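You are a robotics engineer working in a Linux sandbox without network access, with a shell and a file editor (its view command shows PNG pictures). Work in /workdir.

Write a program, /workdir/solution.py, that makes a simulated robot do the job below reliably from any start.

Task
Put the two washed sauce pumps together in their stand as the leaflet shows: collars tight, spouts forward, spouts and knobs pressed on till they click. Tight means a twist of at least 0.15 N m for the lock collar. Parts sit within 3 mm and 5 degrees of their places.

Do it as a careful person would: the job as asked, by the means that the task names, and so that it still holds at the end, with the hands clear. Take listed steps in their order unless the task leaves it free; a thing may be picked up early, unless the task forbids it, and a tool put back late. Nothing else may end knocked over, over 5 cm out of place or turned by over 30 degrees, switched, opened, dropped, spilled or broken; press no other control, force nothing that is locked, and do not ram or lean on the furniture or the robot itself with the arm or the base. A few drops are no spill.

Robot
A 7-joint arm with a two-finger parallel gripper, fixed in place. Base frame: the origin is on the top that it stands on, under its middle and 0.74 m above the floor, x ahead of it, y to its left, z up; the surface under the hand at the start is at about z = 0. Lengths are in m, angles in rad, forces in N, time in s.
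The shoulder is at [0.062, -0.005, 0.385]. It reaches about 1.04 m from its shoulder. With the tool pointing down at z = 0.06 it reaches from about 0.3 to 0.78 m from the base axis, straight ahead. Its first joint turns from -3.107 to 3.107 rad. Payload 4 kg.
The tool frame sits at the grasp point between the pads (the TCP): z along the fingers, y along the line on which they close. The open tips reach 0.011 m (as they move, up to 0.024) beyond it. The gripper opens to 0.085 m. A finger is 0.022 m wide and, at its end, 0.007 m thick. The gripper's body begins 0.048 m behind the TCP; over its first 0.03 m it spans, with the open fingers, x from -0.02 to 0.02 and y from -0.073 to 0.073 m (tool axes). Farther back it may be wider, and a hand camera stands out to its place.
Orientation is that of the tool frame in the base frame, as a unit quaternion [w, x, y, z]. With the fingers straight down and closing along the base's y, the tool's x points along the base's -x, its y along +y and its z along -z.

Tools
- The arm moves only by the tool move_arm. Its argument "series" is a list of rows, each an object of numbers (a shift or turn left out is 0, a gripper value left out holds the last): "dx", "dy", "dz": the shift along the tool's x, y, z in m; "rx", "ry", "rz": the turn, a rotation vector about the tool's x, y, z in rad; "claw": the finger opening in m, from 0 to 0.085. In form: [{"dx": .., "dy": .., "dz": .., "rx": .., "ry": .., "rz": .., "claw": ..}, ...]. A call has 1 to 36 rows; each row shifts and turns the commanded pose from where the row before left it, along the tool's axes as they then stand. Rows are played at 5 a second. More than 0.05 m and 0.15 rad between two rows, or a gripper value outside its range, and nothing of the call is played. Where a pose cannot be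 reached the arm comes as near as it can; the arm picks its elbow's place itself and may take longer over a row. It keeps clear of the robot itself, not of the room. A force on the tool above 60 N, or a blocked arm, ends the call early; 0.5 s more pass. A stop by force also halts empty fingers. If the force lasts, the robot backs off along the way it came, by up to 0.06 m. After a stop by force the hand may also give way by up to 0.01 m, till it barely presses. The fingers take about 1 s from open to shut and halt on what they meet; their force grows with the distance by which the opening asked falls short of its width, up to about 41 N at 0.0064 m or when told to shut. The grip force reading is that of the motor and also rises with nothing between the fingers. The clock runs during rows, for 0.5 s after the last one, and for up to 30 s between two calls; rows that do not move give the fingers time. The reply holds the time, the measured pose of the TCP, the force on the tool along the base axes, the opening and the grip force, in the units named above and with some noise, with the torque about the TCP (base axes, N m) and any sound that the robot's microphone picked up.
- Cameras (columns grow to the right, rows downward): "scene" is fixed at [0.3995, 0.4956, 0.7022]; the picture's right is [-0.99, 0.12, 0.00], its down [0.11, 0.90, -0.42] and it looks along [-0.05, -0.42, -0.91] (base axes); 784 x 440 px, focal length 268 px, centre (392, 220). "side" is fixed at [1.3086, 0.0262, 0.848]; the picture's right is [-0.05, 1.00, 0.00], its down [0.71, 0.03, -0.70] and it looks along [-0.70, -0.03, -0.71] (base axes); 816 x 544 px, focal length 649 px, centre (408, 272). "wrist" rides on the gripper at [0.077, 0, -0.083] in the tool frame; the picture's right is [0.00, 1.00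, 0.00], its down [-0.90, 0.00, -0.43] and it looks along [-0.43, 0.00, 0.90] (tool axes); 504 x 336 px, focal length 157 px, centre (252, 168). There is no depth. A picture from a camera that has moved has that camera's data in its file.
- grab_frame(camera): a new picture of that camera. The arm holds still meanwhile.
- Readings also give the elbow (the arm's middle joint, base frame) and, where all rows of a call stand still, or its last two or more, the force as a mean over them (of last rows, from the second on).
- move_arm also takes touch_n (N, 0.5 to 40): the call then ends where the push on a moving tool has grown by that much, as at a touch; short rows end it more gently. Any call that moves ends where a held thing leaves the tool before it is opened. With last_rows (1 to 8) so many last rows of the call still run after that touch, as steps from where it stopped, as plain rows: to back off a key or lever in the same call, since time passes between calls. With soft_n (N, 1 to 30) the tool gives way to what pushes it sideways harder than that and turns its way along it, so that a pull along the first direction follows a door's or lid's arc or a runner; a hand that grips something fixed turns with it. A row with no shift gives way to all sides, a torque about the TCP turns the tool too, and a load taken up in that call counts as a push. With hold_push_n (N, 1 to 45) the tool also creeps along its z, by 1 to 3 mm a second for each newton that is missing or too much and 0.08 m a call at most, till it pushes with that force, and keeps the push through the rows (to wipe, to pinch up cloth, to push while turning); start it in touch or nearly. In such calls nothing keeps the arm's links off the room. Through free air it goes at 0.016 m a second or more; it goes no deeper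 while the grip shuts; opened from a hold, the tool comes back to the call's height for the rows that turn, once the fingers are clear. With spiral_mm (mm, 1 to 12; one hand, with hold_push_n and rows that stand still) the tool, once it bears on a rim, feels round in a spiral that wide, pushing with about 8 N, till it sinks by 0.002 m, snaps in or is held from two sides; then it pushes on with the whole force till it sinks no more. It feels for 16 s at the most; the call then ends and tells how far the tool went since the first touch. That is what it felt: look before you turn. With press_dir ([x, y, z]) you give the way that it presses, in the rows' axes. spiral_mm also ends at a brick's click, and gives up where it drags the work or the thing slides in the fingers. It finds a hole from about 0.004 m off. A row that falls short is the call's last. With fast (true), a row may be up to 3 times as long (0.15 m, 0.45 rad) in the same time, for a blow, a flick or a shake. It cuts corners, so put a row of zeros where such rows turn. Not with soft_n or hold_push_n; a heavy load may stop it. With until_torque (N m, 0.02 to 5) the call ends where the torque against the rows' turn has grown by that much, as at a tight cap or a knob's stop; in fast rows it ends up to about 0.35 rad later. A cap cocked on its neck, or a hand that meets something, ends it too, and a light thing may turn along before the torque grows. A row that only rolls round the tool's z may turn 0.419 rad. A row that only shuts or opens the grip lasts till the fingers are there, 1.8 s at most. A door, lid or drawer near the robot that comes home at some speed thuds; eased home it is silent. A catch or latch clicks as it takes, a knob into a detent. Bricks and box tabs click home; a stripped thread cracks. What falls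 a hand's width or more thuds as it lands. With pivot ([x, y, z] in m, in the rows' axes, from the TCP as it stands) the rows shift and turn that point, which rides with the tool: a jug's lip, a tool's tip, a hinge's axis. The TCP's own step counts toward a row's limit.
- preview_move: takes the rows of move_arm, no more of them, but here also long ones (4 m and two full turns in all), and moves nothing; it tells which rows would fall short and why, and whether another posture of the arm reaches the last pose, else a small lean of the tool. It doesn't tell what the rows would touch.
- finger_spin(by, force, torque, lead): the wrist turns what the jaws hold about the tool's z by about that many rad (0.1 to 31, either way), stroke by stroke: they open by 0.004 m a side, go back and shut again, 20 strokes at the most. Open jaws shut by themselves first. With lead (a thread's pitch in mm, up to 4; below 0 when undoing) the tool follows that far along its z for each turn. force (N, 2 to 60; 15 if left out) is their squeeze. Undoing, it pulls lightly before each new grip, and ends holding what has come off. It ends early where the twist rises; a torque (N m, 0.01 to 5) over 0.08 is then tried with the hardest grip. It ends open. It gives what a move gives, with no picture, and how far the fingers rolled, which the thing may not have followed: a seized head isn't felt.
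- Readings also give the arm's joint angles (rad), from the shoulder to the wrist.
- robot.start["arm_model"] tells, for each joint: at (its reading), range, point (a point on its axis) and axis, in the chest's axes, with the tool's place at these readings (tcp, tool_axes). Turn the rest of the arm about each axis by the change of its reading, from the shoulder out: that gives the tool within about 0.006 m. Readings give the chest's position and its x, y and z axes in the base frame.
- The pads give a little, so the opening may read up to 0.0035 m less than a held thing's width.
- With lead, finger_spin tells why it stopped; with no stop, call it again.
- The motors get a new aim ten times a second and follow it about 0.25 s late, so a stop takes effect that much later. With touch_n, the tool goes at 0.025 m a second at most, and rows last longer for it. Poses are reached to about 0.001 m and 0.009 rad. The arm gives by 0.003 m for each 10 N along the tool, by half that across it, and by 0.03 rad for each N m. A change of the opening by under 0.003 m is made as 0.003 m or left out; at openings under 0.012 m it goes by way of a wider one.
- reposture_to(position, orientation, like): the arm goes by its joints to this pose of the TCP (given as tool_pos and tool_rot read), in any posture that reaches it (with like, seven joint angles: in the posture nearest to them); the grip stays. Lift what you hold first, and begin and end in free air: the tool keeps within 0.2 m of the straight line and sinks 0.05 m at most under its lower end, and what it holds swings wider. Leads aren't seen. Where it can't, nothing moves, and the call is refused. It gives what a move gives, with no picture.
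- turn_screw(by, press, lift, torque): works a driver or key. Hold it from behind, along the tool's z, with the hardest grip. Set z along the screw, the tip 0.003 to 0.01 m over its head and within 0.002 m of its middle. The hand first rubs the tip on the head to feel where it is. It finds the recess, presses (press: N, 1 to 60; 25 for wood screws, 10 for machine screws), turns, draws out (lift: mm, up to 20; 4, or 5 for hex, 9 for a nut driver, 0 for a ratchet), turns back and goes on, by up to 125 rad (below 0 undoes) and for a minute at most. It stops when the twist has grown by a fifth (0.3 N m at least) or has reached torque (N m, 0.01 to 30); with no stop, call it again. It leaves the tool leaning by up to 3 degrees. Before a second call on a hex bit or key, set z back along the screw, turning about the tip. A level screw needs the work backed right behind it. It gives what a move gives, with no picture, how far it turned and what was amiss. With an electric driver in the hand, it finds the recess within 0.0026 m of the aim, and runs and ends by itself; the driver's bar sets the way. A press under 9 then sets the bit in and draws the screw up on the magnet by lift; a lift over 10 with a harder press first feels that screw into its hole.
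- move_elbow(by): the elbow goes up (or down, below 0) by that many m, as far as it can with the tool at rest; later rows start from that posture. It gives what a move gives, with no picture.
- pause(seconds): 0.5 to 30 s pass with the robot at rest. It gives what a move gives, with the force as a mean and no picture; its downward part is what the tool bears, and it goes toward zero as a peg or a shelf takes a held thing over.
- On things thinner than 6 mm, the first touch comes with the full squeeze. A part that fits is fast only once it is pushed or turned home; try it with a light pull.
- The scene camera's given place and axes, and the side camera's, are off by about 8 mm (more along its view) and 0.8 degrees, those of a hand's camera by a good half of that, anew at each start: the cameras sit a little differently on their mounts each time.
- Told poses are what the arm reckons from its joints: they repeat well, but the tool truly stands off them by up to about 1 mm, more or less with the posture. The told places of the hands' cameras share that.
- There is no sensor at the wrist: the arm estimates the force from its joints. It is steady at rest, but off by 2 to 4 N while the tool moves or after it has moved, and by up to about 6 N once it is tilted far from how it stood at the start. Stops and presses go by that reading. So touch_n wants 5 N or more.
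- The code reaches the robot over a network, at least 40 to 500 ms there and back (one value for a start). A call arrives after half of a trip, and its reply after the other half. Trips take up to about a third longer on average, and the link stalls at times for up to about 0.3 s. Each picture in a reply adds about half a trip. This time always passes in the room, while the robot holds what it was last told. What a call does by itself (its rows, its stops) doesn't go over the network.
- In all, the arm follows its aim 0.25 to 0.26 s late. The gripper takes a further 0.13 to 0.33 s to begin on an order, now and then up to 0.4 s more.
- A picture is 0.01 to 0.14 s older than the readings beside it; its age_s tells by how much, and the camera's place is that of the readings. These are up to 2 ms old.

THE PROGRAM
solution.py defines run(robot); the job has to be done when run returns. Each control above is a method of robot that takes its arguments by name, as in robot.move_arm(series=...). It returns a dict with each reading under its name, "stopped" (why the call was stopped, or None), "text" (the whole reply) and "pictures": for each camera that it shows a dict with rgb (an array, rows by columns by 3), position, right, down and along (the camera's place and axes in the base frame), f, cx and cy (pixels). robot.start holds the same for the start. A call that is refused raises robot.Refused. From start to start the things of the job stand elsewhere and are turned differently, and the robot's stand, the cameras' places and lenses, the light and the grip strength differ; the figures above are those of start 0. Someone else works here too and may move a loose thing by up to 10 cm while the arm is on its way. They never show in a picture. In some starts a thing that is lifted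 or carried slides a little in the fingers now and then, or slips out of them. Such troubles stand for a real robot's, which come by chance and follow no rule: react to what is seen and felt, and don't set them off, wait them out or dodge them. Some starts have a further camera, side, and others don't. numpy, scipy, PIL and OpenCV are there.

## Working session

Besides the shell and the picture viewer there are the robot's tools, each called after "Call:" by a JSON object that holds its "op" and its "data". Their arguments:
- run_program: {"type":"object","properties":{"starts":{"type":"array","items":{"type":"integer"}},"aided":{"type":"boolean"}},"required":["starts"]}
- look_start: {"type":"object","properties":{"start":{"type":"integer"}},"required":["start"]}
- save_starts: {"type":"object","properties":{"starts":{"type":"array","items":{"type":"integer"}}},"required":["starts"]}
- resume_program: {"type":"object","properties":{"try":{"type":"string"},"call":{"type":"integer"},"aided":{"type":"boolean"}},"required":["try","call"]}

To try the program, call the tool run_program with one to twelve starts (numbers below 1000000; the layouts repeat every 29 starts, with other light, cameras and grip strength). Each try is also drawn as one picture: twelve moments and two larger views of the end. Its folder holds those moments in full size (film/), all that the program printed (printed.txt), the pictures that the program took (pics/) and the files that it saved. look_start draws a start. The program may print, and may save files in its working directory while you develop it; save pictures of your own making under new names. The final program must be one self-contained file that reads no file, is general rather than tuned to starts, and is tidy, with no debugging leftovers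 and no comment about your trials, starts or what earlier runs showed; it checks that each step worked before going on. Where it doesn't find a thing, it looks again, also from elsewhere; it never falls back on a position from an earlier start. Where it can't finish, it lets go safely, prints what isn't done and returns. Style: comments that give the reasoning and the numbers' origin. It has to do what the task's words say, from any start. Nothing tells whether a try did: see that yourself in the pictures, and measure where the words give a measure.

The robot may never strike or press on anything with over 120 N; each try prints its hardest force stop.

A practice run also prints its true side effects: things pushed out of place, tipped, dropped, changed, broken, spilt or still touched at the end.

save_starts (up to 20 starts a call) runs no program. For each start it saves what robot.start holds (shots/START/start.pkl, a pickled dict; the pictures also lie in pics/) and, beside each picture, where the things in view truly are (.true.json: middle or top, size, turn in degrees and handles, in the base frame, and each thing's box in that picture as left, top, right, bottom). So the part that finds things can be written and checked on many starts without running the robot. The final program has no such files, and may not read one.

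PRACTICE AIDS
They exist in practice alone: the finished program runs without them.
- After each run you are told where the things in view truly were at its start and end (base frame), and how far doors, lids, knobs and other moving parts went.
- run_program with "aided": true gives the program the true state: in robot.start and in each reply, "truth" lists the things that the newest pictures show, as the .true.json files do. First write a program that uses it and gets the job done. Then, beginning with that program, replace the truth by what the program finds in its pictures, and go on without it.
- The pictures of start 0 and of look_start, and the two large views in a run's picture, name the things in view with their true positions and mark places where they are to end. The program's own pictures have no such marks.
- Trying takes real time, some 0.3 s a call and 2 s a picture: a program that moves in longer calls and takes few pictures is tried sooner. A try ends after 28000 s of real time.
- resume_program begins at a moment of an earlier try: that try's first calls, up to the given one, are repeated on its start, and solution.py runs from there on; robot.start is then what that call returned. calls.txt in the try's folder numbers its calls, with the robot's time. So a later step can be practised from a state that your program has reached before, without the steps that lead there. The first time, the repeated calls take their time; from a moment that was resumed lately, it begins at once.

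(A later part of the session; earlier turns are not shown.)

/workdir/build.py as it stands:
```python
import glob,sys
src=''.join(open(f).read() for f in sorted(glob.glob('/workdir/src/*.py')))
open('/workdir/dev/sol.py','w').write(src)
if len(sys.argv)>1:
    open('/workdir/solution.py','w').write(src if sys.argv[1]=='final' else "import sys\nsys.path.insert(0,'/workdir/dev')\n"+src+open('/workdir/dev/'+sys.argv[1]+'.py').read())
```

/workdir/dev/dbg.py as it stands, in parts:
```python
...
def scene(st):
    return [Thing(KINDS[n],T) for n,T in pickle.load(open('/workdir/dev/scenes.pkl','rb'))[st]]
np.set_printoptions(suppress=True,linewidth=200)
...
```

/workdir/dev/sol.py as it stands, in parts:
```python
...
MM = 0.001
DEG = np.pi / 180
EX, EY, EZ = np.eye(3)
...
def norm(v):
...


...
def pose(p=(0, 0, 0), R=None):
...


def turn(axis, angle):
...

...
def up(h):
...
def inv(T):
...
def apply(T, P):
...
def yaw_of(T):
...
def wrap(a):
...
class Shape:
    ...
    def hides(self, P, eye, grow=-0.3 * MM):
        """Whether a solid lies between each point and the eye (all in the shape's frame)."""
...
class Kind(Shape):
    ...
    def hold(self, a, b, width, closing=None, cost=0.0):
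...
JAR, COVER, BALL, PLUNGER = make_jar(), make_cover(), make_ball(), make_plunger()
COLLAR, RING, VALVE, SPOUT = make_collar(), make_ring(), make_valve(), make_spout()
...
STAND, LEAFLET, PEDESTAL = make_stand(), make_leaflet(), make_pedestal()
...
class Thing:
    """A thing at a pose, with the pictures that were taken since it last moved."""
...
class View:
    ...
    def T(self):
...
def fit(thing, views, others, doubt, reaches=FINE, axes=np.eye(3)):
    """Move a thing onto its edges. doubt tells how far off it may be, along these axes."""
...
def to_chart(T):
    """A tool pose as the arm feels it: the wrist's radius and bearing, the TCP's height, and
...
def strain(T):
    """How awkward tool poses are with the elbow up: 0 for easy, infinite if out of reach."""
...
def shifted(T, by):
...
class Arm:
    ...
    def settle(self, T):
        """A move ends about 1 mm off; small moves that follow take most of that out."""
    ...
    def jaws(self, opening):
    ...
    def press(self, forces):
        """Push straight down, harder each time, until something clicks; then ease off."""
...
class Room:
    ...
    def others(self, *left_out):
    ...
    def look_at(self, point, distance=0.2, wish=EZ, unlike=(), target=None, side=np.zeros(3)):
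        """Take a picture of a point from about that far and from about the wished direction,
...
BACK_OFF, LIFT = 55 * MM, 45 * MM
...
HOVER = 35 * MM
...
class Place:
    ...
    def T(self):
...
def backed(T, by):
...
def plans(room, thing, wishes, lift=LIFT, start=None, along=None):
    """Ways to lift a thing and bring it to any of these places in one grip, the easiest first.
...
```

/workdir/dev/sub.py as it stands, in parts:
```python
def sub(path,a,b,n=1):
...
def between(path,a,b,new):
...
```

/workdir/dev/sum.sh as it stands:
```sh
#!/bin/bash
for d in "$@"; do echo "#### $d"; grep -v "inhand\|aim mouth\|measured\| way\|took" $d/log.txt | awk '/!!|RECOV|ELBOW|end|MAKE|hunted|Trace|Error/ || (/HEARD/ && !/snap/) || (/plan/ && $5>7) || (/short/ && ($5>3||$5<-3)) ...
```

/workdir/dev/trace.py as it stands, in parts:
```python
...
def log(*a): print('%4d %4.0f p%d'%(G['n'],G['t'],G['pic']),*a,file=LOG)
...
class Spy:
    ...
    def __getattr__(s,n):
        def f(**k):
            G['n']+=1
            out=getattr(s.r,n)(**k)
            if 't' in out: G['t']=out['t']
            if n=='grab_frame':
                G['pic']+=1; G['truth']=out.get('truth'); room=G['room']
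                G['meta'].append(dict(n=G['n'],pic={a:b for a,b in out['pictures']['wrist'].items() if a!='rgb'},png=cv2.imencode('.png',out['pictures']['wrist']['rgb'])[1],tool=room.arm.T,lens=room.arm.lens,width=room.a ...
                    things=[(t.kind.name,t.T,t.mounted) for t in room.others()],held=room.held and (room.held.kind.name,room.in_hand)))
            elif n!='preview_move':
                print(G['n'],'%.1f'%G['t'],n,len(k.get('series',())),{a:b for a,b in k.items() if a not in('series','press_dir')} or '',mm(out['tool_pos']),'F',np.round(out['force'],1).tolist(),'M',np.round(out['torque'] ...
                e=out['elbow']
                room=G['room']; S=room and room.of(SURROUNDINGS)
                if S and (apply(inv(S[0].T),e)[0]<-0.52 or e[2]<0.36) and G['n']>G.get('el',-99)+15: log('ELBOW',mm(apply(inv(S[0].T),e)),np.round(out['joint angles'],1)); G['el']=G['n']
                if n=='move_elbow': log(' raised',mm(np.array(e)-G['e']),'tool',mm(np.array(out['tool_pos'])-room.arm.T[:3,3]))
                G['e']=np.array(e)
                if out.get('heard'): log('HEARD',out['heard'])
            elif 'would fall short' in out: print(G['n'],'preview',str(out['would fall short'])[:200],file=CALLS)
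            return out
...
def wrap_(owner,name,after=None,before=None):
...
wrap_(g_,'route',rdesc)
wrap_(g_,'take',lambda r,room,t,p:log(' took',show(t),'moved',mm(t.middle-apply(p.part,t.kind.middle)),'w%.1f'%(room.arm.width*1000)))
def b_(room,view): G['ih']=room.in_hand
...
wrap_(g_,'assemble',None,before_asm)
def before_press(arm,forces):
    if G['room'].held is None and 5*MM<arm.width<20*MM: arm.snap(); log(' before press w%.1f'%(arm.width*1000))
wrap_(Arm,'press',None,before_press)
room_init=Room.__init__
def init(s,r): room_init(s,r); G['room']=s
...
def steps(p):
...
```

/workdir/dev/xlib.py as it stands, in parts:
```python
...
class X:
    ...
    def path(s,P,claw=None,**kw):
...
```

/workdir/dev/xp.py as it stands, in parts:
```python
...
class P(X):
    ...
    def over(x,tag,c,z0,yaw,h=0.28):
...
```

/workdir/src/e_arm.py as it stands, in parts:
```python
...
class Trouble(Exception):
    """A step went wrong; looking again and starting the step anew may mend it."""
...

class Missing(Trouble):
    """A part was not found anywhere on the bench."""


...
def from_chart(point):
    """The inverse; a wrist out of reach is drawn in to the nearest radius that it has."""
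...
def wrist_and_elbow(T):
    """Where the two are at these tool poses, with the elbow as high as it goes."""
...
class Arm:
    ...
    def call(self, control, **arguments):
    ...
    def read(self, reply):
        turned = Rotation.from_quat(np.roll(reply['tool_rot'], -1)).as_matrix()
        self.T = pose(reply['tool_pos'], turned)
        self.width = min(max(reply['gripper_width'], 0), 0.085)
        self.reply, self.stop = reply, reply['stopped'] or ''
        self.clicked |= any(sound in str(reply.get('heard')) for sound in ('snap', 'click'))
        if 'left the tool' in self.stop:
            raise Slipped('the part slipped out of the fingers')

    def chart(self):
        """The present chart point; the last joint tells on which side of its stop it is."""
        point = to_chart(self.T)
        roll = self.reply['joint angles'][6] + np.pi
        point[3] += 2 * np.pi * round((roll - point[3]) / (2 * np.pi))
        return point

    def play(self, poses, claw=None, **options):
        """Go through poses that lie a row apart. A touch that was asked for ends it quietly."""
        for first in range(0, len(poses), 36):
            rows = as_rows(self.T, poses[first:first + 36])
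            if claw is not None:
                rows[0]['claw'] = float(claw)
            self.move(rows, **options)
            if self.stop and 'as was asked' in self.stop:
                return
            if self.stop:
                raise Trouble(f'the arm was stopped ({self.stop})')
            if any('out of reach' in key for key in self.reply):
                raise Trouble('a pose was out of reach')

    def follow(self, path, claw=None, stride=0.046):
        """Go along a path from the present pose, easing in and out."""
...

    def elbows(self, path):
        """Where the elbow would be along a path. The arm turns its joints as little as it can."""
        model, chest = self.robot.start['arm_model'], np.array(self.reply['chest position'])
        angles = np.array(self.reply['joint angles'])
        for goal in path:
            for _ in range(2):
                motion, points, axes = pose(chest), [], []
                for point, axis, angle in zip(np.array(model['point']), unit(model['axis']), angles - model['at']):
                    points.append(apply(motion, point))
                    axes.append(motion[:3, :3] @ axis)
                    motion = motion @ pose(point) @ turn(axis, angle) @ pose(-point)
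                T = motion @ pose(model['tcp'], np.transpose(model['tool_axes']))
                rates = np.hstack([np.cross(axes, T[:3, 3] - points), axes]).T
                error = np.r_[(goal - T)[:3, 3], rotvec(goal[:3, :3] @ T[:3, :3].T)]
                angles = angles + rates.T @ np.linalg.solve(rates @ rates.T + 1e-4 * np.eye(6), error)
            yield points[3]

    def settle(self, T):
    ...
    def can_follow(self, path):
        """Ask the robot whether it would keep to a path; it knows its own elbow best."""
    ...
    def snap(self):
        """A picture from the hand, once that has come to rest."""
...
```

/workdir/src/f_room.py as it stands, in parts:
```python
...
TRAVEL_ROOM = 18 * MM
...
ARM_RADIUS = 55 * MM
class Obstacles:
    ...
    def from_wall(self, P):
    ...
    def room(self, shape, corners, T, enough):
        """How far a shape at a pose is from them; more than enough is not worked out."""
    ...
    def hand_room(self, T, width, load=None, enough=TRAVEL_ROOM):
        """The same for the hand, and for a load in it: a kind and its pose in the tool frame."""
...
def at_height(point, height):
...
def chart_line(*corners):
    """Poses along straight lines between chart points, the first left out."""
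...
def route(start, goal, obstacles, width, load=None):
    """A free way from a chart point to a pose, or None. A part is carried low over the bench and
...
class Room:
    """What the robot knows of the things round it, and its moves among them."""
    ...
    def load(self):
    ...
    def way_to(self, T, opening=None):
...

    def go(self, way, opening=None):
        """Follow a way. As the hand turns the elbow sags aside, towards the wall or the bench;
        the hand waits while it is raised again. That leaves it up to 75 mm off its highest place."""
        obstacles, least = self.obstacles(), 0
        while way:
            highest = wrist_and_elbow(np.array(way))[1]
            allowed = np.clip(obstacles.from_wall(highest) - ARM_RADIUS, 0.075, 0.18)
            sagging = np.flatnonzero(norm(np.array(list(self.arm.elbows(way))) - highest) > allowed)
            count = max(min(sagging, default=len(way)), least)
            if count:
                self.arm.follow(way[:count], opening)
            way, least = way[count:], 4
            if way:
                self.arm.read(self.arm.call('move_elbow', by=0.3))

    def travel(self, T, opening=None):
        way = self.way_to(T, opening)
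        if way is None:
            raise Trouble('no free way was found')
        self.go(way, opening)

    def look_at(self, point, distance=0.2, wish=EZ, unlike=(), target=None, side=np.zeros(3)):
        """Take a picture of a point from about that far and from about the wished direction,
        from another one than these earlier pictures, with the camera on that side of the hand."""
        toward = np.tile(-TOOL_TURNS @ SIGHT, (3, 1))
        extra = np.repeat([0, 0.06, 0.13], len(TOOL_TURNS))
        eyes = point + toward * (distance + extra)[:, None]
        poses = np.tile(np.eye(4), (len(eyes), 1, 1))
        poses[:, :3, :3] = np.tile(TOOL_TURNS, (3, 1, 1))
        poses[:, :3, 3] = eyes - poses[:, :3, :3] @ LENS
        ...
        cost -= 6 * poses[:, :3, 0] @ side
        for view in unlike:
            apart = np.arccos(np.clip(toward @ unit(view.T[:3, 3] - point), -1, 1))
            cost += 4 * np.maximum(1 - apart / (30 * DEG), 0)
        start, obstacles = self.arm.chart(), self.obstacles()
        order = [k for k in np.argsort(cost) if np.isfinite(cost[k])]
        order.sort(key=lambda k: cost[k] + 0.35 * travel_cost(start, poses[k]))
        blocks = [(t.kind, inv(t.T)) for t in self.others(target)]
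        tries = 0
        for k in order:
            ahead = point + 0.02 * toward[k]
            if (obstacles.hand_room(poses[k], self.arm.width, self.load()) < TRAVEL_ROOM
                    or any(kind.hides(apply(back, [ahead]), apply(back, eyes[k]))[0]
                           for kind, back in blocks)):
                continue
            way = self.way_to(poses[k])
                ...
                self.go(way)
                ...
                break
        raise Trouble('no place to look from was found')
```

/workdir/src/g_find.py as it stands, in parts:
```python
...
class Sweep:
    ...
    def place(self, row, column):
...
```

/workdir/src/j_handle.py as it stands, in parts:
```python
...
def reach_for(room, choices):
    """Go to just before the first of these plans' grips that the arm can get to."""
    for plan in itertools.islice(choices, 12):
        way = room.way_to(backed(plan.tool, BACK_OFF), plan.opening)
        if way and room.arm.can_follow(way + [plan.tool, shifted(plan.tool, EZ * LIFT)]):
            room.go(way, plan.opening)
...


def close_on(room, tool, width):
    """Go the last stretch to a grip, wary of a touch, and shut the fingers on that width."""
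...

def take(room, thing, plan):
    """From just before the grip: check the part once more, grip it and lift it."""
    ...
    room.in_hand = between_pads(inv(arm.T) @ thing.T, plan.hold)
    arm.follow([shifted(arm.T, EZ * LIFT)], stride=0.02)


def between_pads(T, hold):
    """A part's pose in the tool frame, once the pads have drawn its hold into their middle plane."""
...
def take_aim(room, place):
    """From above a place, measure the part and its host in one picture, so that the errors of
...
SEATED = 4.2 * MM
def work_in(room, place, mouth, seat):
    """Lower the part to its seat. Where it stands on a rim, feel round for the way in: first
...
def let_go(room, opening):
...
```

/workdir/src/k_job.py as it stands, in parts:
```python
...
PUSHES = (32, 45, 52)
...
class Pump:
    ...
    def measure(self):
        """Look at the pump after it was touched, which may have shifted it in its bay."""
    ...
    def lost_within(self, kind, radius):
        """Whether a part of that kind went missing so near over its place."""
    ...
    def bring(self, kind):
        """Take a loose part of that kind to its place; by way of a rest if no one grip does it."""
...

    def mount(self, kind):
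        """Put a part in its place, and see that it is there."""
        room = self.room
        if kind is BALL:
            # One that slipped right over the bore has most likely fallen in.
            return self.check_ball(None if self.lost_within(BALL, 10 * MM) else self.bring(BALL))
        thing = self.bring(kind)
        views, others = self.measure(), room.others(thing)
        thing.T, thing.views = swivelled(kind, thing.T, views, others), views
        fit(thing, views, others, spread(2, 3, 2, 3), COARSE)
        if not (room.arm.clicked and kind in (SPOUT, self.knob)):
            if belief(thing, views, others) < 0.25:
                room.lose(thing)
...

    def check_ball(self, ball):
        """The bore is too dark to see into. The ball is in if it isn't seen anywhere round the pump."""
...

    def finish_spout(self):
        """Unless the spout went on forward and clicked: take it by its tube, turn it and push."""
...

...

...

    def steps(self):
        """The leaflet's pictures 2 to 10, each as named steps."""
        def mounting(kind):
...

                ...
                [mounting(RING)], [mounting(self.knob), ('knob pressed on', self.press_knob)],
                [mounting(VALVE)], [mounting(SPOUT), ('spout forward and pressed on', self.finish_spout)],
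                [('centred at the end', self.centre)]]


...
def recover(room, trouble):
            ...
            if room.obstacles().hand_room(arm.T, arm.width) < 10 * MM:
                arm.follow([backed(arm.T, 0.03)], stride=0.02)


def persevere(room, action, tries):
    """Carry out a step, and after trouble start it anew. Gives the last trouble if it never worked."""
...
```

```bash
cd /workdir
python3 - <<'E'
import sys; sys.path.insert(0,'/workdir/dev')
from sub import sub,between
f='src/e_arm.py'
sub(f,'''class Missing(Trouble):''','''class Tangled(Trouble):
    """The arm's present posture doesn't let it go on."""


class Missing(Trouble):''')
sub(f,"raise Trouble('a pose was out of reach')","raise Tangled('a pose was out of reach')")
sub(f,'''    def elbows(self, path):
        """Where the elbow would be along a path. The arm turns its joints as little as it can."""
        model, chest = self.robot.start['arm_model'], np.array(self.reply['chest position'])
        angles = np.array(self.reply['joint angles'])
''','''    def foresee(self, path):
        """Where the elbow would be along a path, and the joints' angles at its end. The arm turns
        its joints as little as it can."""
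        model, chest = self.robot.start['arm_model'], np.array(self.reply['chest position'])
        angles, elbows = self.angles, []
''')
sub(f,"            yield points[3]\n","            elbows.append(points[3])\n        return np.array(elbows), angles\n")
sub(f,"        self.T = pose(reply['tool_pos'], turned)\n","        self.T, self.angles = pose(reply['tool_pos'], turned), np.array(reply['joint angles'])\n")
sub(f,"roll = self.reply['joint angles'][6] + np.pi","roll = self.angles[6] + np.pi")
f='src/f_room.py'
between(f,"    def go(self, way, opening=None):","    def travel(self, T, opening=None):",'''    def go(self, way, opening=None):
        """Follow a way. As the hand turns, the elbow may sag aside towards the wall or the bench.
        The hand then waits while it is raised, which leaves it up to 75 mm off its highest place."""
        arm, obstacles, least = self.arm, self.obstacles(), 0
        while way:
            elbows, highest = arm.foresee(way)[0], wrist_and_elbow(np.array(way))[1]
            near = (obstacles.from_wall(elbows) < ARM_RADIUS) | (elbows[:, 2] < 0.48)
            count = max(min(np.flatnonzero(near & (norm(elbows - highest) > 0.075)), default=len(way)), least)
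            if count:
                if (least or self.held) and not arm.can_follow(way[:count]):
                    raise Tangled("the arm's joints would run into their stops")
                arm.follow(way[:count], opening)
            way, least = way[count:], 4
            if way:
                arm.read(arm.call('move_elbow', by=0.3))

    def untangle(self):
        """Back to the plain posture, with the elbow up and the wrist not flipped over. That takes
        a wide swing, made high above the bench."""
        arm = self.arm
        with contextlib.suppress(Tangled):
            self.travel(from_chart(at_height(arm.chart(), 0.42)))
        if arm.T[2, 3] > 0.35:
            home = from_chart([0.45, 0, 0.42, np.pi, 0, 0])
            orientation = np.roll(Rotation.from_matrix(home[:3, :3]).as_quat(), 1)
            arm.read(arm.call('reposture_to', position=home[:3, 3].tolist(), orientation=orientation.tolist(),
                              like=[0, 0.4, 0, 1.2, 0, 1.5, 0]))

''')
between(f,"        tries = 0\n        for k in order:","        raise Trouble('no place to look from was found')",'''
        def usable(k):
            ahead = [point + 0.02 * toward[k]]
            return (obstacles.hand_room(poses[k], self.arm.width, self.load()) >= TRAVEL_ROOM
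                    and not any(kind.hides(apply(back, ahead), apply(back, eyes[k]))[0] for kind, back in blocks))

        best = None
        for way in filter(None, (self.way_to(poses[k]) for k in itertools.islice(filter(usable, order), 11))):
            # With joint 5 near a quarter turn, the next move may flip the wrist over.
            plain = abs(self.arm.foresee(way)[1][4]) < 1.2
            if (plain or best is None) and self.arm.can_follow(way):
                best = way
                if plain:
                    break
        if best is None:
    ''')
s=open(f).read()
s+='''        self.go(best)
        return self.snap()
'''
open(f,'w').write(s)
sub('src/j_handle.py','''    """Go to just before the first of these plans' grips that the arm can get to."""
''','''    """Go to just before the first of these plans' grips that the arm can get to."""
    if abs(room.arm.angles[4]) > 2:
        room.untangle()
''')
sub('src/k_job.py','''                arm.follow([backed(arm.T, 0.03)], stride=0.02)
''','''                arm.follow([backed(arm.T, 0.03)], stride=0.02)
        if isinstance(trouble, Tangled):
            room.untangle()
''')
E
tail -32 src/f_room.py; cat dev/sub.py; grep -n "def swivelled" -A22 src/g_find.py
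```

```text
        extra = np.repeat([0, 0.06, 0.13], len(TOOL_TURNS))
        eyes = point + toward * (distance + extra)[:, None]
        poses = np.tile(np.eye(4), (len(eyes), 1, 1))
        poses[:, :3, :3] = np.tile(TOOL_TURNS, (3, 1, 1))
        poses[:, :3, 3] = eyes - poses[:, :3, :3] @ LENS
        cost = strain(poses) + 25 * extra + 12 * (1 - toward @ unit(wish)) + 3 * (1 + poses[:, 2, 2])
        cost -= 6 * poses[:, :3, 0] @ side
        for view in unlike:
            apart = np.arccos(np.clip(toward @ unit(view.T[:3, 3] - point), -1, 1))
            cost += 4 * np.maximum(1 - apart / (30 * DEG), 0)
        start, obstacles = self.arm.chart(), self.obstacles()
        order = [k for k in np.argsort(cost) if np.isfinite(cost[k])]
        order.sort(key=lambda k: cost[k] + 0.35 * travel_cost(start, poses[k]))
        blocks = [(t.kind, inv(t.T)) for t in self.others(target)]

        def usable(k):
            ahead = [point + 0.02 * toward[k]]
            return (obstacles.hand_room(poses[k], self.arm.width, self.load()) >= TRAVEL_ROOM
                    and not any(kind.hides(apply(back, ahead), apply(back, eyes[k]))[0] for kind, back in blocks))

        best = None
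        for way in filter(None, (self.way_to(poses[k]) for k in itertools.islice(filter(usable, order), 11))):
            # With joint 5 near a quarter turn, the next move may flip the wrist over.
            plain = abs(self.arm.foresee(way)[1][4]) < 1.2
            if (plain or best is None) and self.arm.can_follow(way):
                best = way
                if plain:
                    break
        if best is None:
            raise Trouble('no place to look from was found')
        self.go(best)
        return self.snap()
def sub(path,a,b,n=1):
    path='/workdir/src/'+path+'.py' if '/' not in path else path
    s=open(path).read(); assert s.count(a)>=1,(path,a); open(path,'w').write(s.replace(a,b) if n==0 else s.replace(a,b,n))
def between(path,a,b,new):
    path='/workdir/src/'+path+'.py' if '/' not in path else path
    s=open(path).read(); i=s.index(a); j=s.index(b,i) if b else len(s); open(path,'w').write(s[:i]+new+s[j:])
265:def swivelled(kind, seat, views, others):
266-    """The pose on a seat that the pictures bear out best; a spout may point any way there."""
267-    if kind is not SPOUT or tilt_of(seat) > 10 * DEG:
268-        return seat
269-    things = [Thing(kind, seat @ turn(EZ, angle * DEG)) for angle in range(0, 360, 10)]
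270-    for thing in things:
271-        fit(thing, views, others, spread(1, 0.7, 0.5, 6), (4, 2))
272-    best = max(things, key=lambda thing: belief(thing, views, others))
273-    fit(best, views, others, spread(1, 0.7, 0.5, 6))
274-    return best.T
275-
276-
277-def rate(kind, poses, views, others, rests):
278-    """Fit a thing from each of these poses, and from the twins of the best. Gives those that are
279-    upright or near one of the rests, with their ratings, the best first. A pose that only a fall brings
280-    about needs more proof."""
281-    def rated(T):
282-        thing = Thing(kind, T, views)
283-        rating = refine(thing, views, others)
284-        usual, unusual = (nearest_rest(thing, some)[2] for some in (kind.rests, rests))
285-        return rating - 0.06 * (unusual < usual) - 0.05 * (kind.radius < 30 * MM and not thing.level), thing
286-
287-    found = sorted(map(rated, poses), key=lambda sighting: -sighting[0])
```

```bash
cd /workdir && python3 - <<'E'
import sys; sys.path.insert(0,'/workdir/dev')
from sub import sub,between
f='src/k_job.py'
between(f,"    def mount(self, kind):","        views, others = self.measure(), room.others(thing)",'''    def mount(self, kind):
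        """Put a part in its place, and see that it is there."""
        if kind is BALL:
            # One that slipped right over the bore has most likely fallen in.
            self.check_ball(None if self.lost_within(BALL, 10 * MM) else self.bring(BALL))
        else:
            self.check(self.bring(kind))

    def check(self, thing):
        """Look whether a part sits in its place; a click has already told that of a push fit."""
        room, kind = self.room, thing.kind
''')
between(f,"    def finish_spout(self):","    def steps(self):",'''    def fit_spout(self):
        """The spout goes on forward and is pushed home at once, if there is a grip for that.
        Otherwise it goes on pointing aside, and is turned afterwards."""
        def done():
            return self.room.arm.clicked and abs(yaw_of(self.offsets[SPOUT])) < 3.5 * DEG

        if SPOUT not in self.parts:
            self.mount(SPOUT)
        if not done():
            self.turn_spout()
        if not done():
            raise Trouble('the spout is not forward and clicked on')

    def turn_spout(self):
        """Take the spout by its tube and turn it forward. A loose one binds on its nipple, which
        is 7 mm high: it is lifted off that, though not off the valve, and then pushed home."""
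        room, arm, spout = self.room, self.room.arm, self.parts[SPOUT]
        place = dataclasses.replace(self.place(SPOUT), entry=0 if arm.clicked else 11 * MM)
        axis, angle = pose(place.T[:3, 3]), yaw_of(inv(spout.T) @ place.T)
        swing = np.array([up(place.entry) @ axis @ turn(EZ, a) @ inv(axis) for a in np.linspace(0, angle, 10)])
        obstacles = room.obstacles(spout)

        def free(plan):
            return all(np.isfinite(strain(T)) and obstacles.hand_room(T, plan.hold[2]) > MM for T in swing @ plan.tool)

        grips = plans(room, spout, [dataclasses.replace(place, entry=-HOVER, play=0)], 0)
        plan = reach_for(room, filter(free, itertools.islice(grips, 40)))
        if plan is None:
            raise Trouble('no grip on the spout was found')
        if arm.clicked:
            close_on(room, plan.tool, plan.hold[2])
            arm.follow(swing @ plan.tool)
            arm.settle(swing[-1] @ plan.tool)
            arm.jaws(plan.release)
            arm.follow([backed(arm.T, BACK_OFF)], stride=0.02)
        else:
            del self.parts[SPOUT], self.offsets[SPOUT]
            spout.mounted = spout.level = False
            take(room, spout, plan, place.entry)
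            arm.follow(swing @ plan.tool)
            if work_in(room, place, *take_aim(room, place)) < SEATED:
                arm.press(PUSHES)
            let_go(room, plan.release)
        self.check(spout)

''')
sub(f,"[mounting(VALVE)], [mounting(SPOUT), ('spout forward and pressed on', self.finish_spout)],","[mounting(VALVE)], [('spout forward and pressed on', self.fit_spout)],")
f='src/j_handle.py'
sub(f,"def take(room, thing, plan):","def take(room, thing, plan, lift=LIFT):")
sub(f,"    arm.follow([shifted(arm.T, EZ * LIFT)], stride=0.02)\n\n\ndef between_pads","    arm.follow([shifted(arm.T, EZ * lift)], stride=0.02)\n\n\ndef between_pads")
f='/workdir/dev/trace.py'
sub(f,"lambda r,room,t,p:log(' took'","lambda r,room,t,p,*a:log(' took'")
between(f,"def before_press","room_init=Room.__init__","wrap_(Room,'untangle',lambda r,room:log(' untangled',np.round(room.arm.angles,1)),lambda room:log('UNTANGLE',np.round(room.arm.angles,1)))\n")
sub(f,"np.round(out['elbow'],2).tolist(),","np.round(out['elbow'],2).tolist(),'j',np.round(out['joint angles'][3:],1).tolist(),")
E
sed -i 's/RECOV|ELBOW|/RECOV|ELBOW|UNTANG|/' dev/sum.sh
cat > dev/x_flip.py <<'E'
def run(robot):
    room=Room(robot); arm=room.arm; room.things=[Thing(PEDESTAL,np.eye(4))]
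    arm.follow([shifted(arm.T,EZ*0.1)])
    for like in ([0,0.4,0,1.2,3.0,-1.5,1.0],[0.3,0.4,0.6,1.2,-2.6,-1.5,-2.0]):
        T=from_chart([0.4,0.2,0.40,2.0,0,0])
        arm.read(robot.reposture_to(position=T[:3,3].tolist(),orientation=np.roll(Rotation.from_matrix(T[:3,:3]).as_quat(),1).tolist(),like=like)); print(arm.reply['t'],arm.angles,arm.stop)
        arm.follow([shifted(arm.T,-EZ*0.1)])
        room.untangle(); print(arm.reply['t'],arm.angles,arm.T[:3,3],arm.stop,arm.reply['text'][-200:])
        v=room.look_at(np.array([0.4,0.1,0.1]),0.25); print(arm.angles)
E
python3 build.py x_flip; sed -n '/def check(self/,/def check_ball/p' src/k_job.py
```

```text
    def check(self, thing):
        """Look whether a part sits in its place; a click has already told that of a push fit."""
        room, kind = self.room, thing.kind
        views, others = self.measure(), room.others(thing)
        thing.T, thing.views = swivelled(kind, thing.T, views, others), views
        fit(thing, views, others, spread(2, 3, 2, 3), COARSE)
        if not (room.arm.clicked and kind in (SPOUT, self.knob)):
            if belief(thing, views, others) < 0.25:
                room.lose(thing)
                raise Trouble(f'the {kind.name} is not seen in its place')
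            if not self.sits(thing):
                raise Trouble(f'the {kind.name} does not sit right')
        self.accept(thing)

    def check_ball(self, ball):
```

Call:
{"op": "run_program", "data": {"starts": [189], "aided": true}}

```text
start 189: the program crashed; ended at 25 s after 6 calls; force stops 0; side effects: none; picture: runs/032_start189/film.png
truly, at the start (base frame, m): sauce jar middle [0.892, -0.163, 0.062], turned 41.0 degrees; pump cover middle [0.814, -0.386, 0.029], turned 134.0 degrees; valve ball middle [0.417, -0.018, 0.009], turned -82.0 degrees; pump plunger middle [0.363, 0.048, 0.077], turned -45.0 degrees; portion ring middle [0.665, 0.032, 0.008], turned -163.0 degrees; outlet valve middle [0.338, 0.017, 0.019], turned -28.0 degrees; sauce jar middle [0.75, -0.043, 0.062], turned 149.0 degrees; pump cover middle [0.653, -0.206, 0.063], turned 134.0 degrees; valve ball middle [0.15, 0.228, 0.009], turned -173.0 degrees; pump plunger middle [0.321, 0.089, 0.077], turned -45.0 degrees; portion ring middle [0.595, 0.187, 0.008], turned -10.0 degrees; outlet valve middle [0.654, 0.1, 0.011], turned 3.0 degrees; lock collar middle [0.419, 0.217, 0.017], turned -45.0 degrees; ketchup knob middle [0.368, 0.269, 0.021], turned -45.0 degrees; sauce spout middle [0.284, 0.133, 0.04], turned 135.0 degrees; lock collar middle [0.38, 0.144, 0.017], turned 31.0 degrees
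truly, at the end (base frame, m): sauce jar middle [0.892, -0.163, 0.062], turned 41.0 degrees; pump cover middle [0.814, -0.386, 0.029], turned 134.0 degrees; valve ball middle [0.417, -0.018, 0.009], turned -82.0 degrees; pump plunger middle [0.363, 0.048, 0.077], turned -45.0 degrees; portion ring middle [0.665, 0.032, 0.008], turned -163.0 degrees; outlet valve middle [0.338, 0.017, 0.019], turned -28.0 degrees; sauce jar middle [0.75, -0.043, 0.062], turned 149.0 degrees; pump cover middle [0.653, -0.206, 0.063], turned 134.0 degrees; valve ball middle [0.15, 0.228, 0.009], turned -173.0 degrees; pump plunger middle [0.321, 0.089, 0.077], turned -45.0 degrees; portion ring middle [0.595, 0.187, 0.008], turned -10.0 degrees; outlet valve middle [0.654, 0.1, 0.011], turned 3.0 degrees; lock collar middle [0.419, 0.217, 0.017], turned -45.0 degrees; ketchup knob middle [0.368, 0.269, 0.021], turned -45.0 degrees; sauce spout middle [0.284, 0.133, 0.04], turned 135.0 degrees; lock collar middle [0.38, 0.144, 0.017], turned 31.0 degrees
12.0 [ 0.712  0.255  0.667  1.632  2.976 -1.307  2.18 ] 
Traceback (most recent call last):
  File "solution.py", line 997, in call
    return getattr(self.robot, control)(**arguments)
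           ~~~~~~~~~~~~~~~~~~~~~~~~~~~~^^^^^^^^^^^^^
Refused: it found no way there; nothing moved

The above exception was the direct cause of the following exception:

Traceback (most recent call last):
  File "solution.py", line 2850, in run
    room.untangle(); print(arm.reply['t'],arm.angles,arm.T[:3,3],arm.stop,arm.reply['text'][-200:])
    ~~~~~~~~~~~~~^^
  File "solution.py", line 1321, in untangle
    arm.read(arm.call('reposture_to', position=home[:3, 3].tolist(), orientation=orientation.tolist(),
             ~~~~~~~~^^^^^^^^^^^^^^^^^^^^^^^^^^^^^^^^^^^^^^^^^^^^^^^^^^^^^^^^^^^^^^^^^^^^^^^^^^^^^^^^^
  File "solution.py", line 999, in call
    raise Trouble(f'{control} was refused ({refusal})') from refusal
<run_path>.Trouble: reposture_to was refused (it found no way there; nothing moved)
```

```bash
cd /workdir && python3 - <<'E'
import sys; sys.path.insert(0,'/workdir/dev')
from sub import sub,between
f='src/f_room.py'
between(f,"    def untangle(self):","    def travel(self, T, opening=None):",'''    def untangle(self):
        """Back to the plain posture, with the elbow up and the wrist not flipped over. The hand
        first goes high and leans out in line with the forearm, where it hardly swings in this."""
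        arm, here = self.arm, to_chart(self.arm.T)
        way = route(here, from_chart([0.4, here[1], 0.4, here[3], 0, -50 * DEG]), self.obstacles(), arm.width)
        with contextlib.suppress(Tangled):
            arm.follow(way or [arm.T])
        if arm.T[2, 3] > 0.35:
            _, bearing, _, roll, *_ = map(float, to_chart(arm.T))
            arm.read(arm.call('reposture_to', position=arm.reply['tool_pos'], orientation=arm.reply['tool_rot'],
                              like=[bearing, 0.35, 0, 1.8, 0, 0.2, roll - np.pi]))

''')
E
cat > dev/x_flip.py <<'E'
def run(robot):
    room=Room(robot); arm=room.arm; room.things=[Thing(PEDESTAL,np.eye(4))]
    arm.follow([shifted(arm.T,EZ*0.1)])
    for j5,roll,lean in ((3.0,2.0,0),(-3.0,5.0,0.3),(2.5,0.5,-0.5),(-2.5,4.0,0.0),(0,6.1,0.0)):
      try:
        T=from_chart([0.4,0.2,0.40,roll,0,-0.8]); room.travel(T); print('there',arm.angles)
        arm.read(robot.reposture_to(position=T[:3,3].tolist(),orientation=np.roll(Rotation.from_matrix(T[:3,:3]).as_quat(),1).tolist(),like=[0.2,0.35,0,1.8,j5,-0.2 if j5 else 0.2,wrap(roll-np.pi-j5)])); print(arm.reply['t'],arm.angles,arm.stop)
        with contextlib.suppress(Tangled): arm.follow(chart_line(to_chart(arm.T),np.array([0.5,0.1,0.3,roll,lean,0])))
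        print('flipped',arm.reply['t'],arm.angles)
        room.untangle(); print('done',arm.reply['t'],arm.angles,arm.T[:3,3],arm.stop)
        v=room.look_at(np.array([0.4,0.1,0.1]),0.3); print(arm.angles)
      except Exception as e: print(repr(e))
E
python3 build.py x_flip
```

```text
(no output)
```

Call:
{"op": "run_program", "data": {"starts": [189], "aided": true}}

```text
start 189: the program ran to its end; ended at 174 s after 46 calls; force stops 0; side effects: none; picture: runs/033_start189/film.png
truly, at the start (base frame, m): sauce jar middle [0.892, -0.163, 0.062], turned 41.0 degrees; pump cover middle [0.814, -0.386, 0.029], turned 134.0 degrees; valve ball middle [0.417, -0.018, 0.009], turned -82.0 degrees; pump plunger middle [0.363, 0.048, 0.077], turned -45.0 degrees; portion ring middle [0.665, 0.032, 0.008], turned -163.0 degrees; outlet valve middle [0.338, 0.017, 0.019], turned -28.0 degrees; sauce jar middle [0.75, -0.043, 0.062], turned 149.0 degrees; pump cover middle [0.653, -0.206, 0.063], turned 134.0 degrees; valve ball middle [0.15, 0.228, 0.009], turned -173.0 degrees; pump plunger middle [0.321, 0.089, 0.077], turned -45.0 degrees; portion ring middle [0.595, 0.187, 0.008], turned -10.0 degrees; outlet valve middle [0.654, 0.1, 0.011], turned 3.0 degrees; lock collar middle [0.419, 0.217, 0.017], turned -45.0 degrees; ketchup knob middle [0.368, 0.269, 0.021], turned -45.0 degrees; sauce spout middle [0.284, 0.133, 0.04], turned 135.0 degrees; lock collar middle [0.38, 0.144, 0.017], turned 31.0 degrees
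truly, at the end (base frame, m): sauce jar middle [0.892, -0.163, 0.062], turned 41.0 degrees; pump cover middle [0.814, -0.386, 0.029], turned 134.0 degrees; valve ball middle [0.417, -0.018, 0.009], turned -82.0 degrees; pump plunger middle [0.363, 0.048, 0.077], turned -45.0 degrees; portion ring middle [0.665, 0.032, 0.008], turned -163.0 degrees; outlet valve middle [0.338, 0.017, 0.019], turned -28.0 degrees; sauce jar middle [0.75, -0.043, 0.062], turned 149.0 degrees; pump cover middle [0.653, -0.206, 0.063], turned 134.0 degrees; valve ball middle [0.15, 0.228, 0.009], turned -173.0 degrees; pump plunger middle [0.321, 0.089, 0.077], turned -45.0 degrees; portion ring middle [0.595, 0.187, 0.008], turned -10.0 degrees; outlet valve middle [0.654, 0.1, 0.011], turned 3.0 degrees; lock collar middle [0.419, 0.217, 0.017], turned -45.0 degrees; ketchup knob middle [0.368, 0.269, 0.021], turned -45.0 degrees; sauce spout middle [0.284, 0.133, 0.04], turned 135.0 degrees; lock collar middle [0.38, 0.144, 0.017], turned 31.0 degrees
there [ 0.262  0.323  0.084  1.812 -0.154  0.209 -1.   ]
19.1 [ 0.316  0.323  0.154  1.815  2.883 -0.209  2.234] 
flipped 21.4 [ 0.386  0.564  0.471  1.492  2.869 -1.152  2.238]
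done 35.3 [ 0.124  0.347  0.035  1.841 -0.093  0.08  -1.047] [0.6941 0.0617 0.3998] 
[ 0.871  0.192  0.12   2.11   0.424  0.88  -1.553]
there [-0.056  0.347 -0.333  1.801  0.539  0.237  1.37 ]
55.7 [ 0.056  0.333 -0.192  1.808 -2.789 -0.215 -1.604] 
flipped 58.2 [-0.431  0.761 -0.963  1.473 -2.803 -1.112 -1.681]
done 73.3 [ 0.061  0.351 -0.042  1.84   0.134  0.077  1.74 ] [0.6942 0.0624 0.399 ] 
[-0.422  0.274 -0.279  2.016 -0.339  0.941  1.93 ]
there [ 0.562  0.344  0.48   1.817 -0.707  0.274 -2.004]
95.5 [ 0.459  0.33   0.344  1.817  2.599 -0.243  1.   ] 
flipped 98.0 [ 0.764  0.883  1.269  1.567  2.712 -1.047  1.049]
done 113.9 [ 0.113  0.347  0.021  1.841 -0.089  0.079 -2.557] [0.6942 0.063  0.3998] 
[ 0.71   0.19  -0.07   2.121  0.475  0.892 -2.147]
there [-0.075  0.356 -0.367  1.796  0.586  0.25   0.333]
134.2 [-0.04   0.346 -0.314  1.799 -2.635 -0.236 -2.745] 
flipped 136.5 [-0.182  0.585 -0.459  1.473 -2.868 -1.141 -2.503]
done 150.4 [ 0.094  0.351 -0.01   1.827  0.122  0.101  0.733] [0.6946 0.0643 0.3997] 
[-0.339  0.01  -0.237  2.334 -0.468  0.627  0.99 ]
there [-0.054  0.347 -0.337  1.799  0.569  0.244  2.443]
162.5 [ 0.154  0.326 -0.054  1.805  0.065  0.215  2.901] 
flipped 164.8 [-0.014  0.548 -0.18   1.48   0.108  1.115  2.869]
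done 168.5 [ 0.01   0.354 -0.113  1.827  0.351  0.101  2.632] [0.6943 0.065  0.3997] 
[-0.161  0.497 -0.183  1.656 -0.168  1.25   2.152]
```

```bash
cd /workdir; python3 build.py trace; python3 -m pyflakes dev/sol.py 2>/dev/null | head
```

```text
(no output)
```

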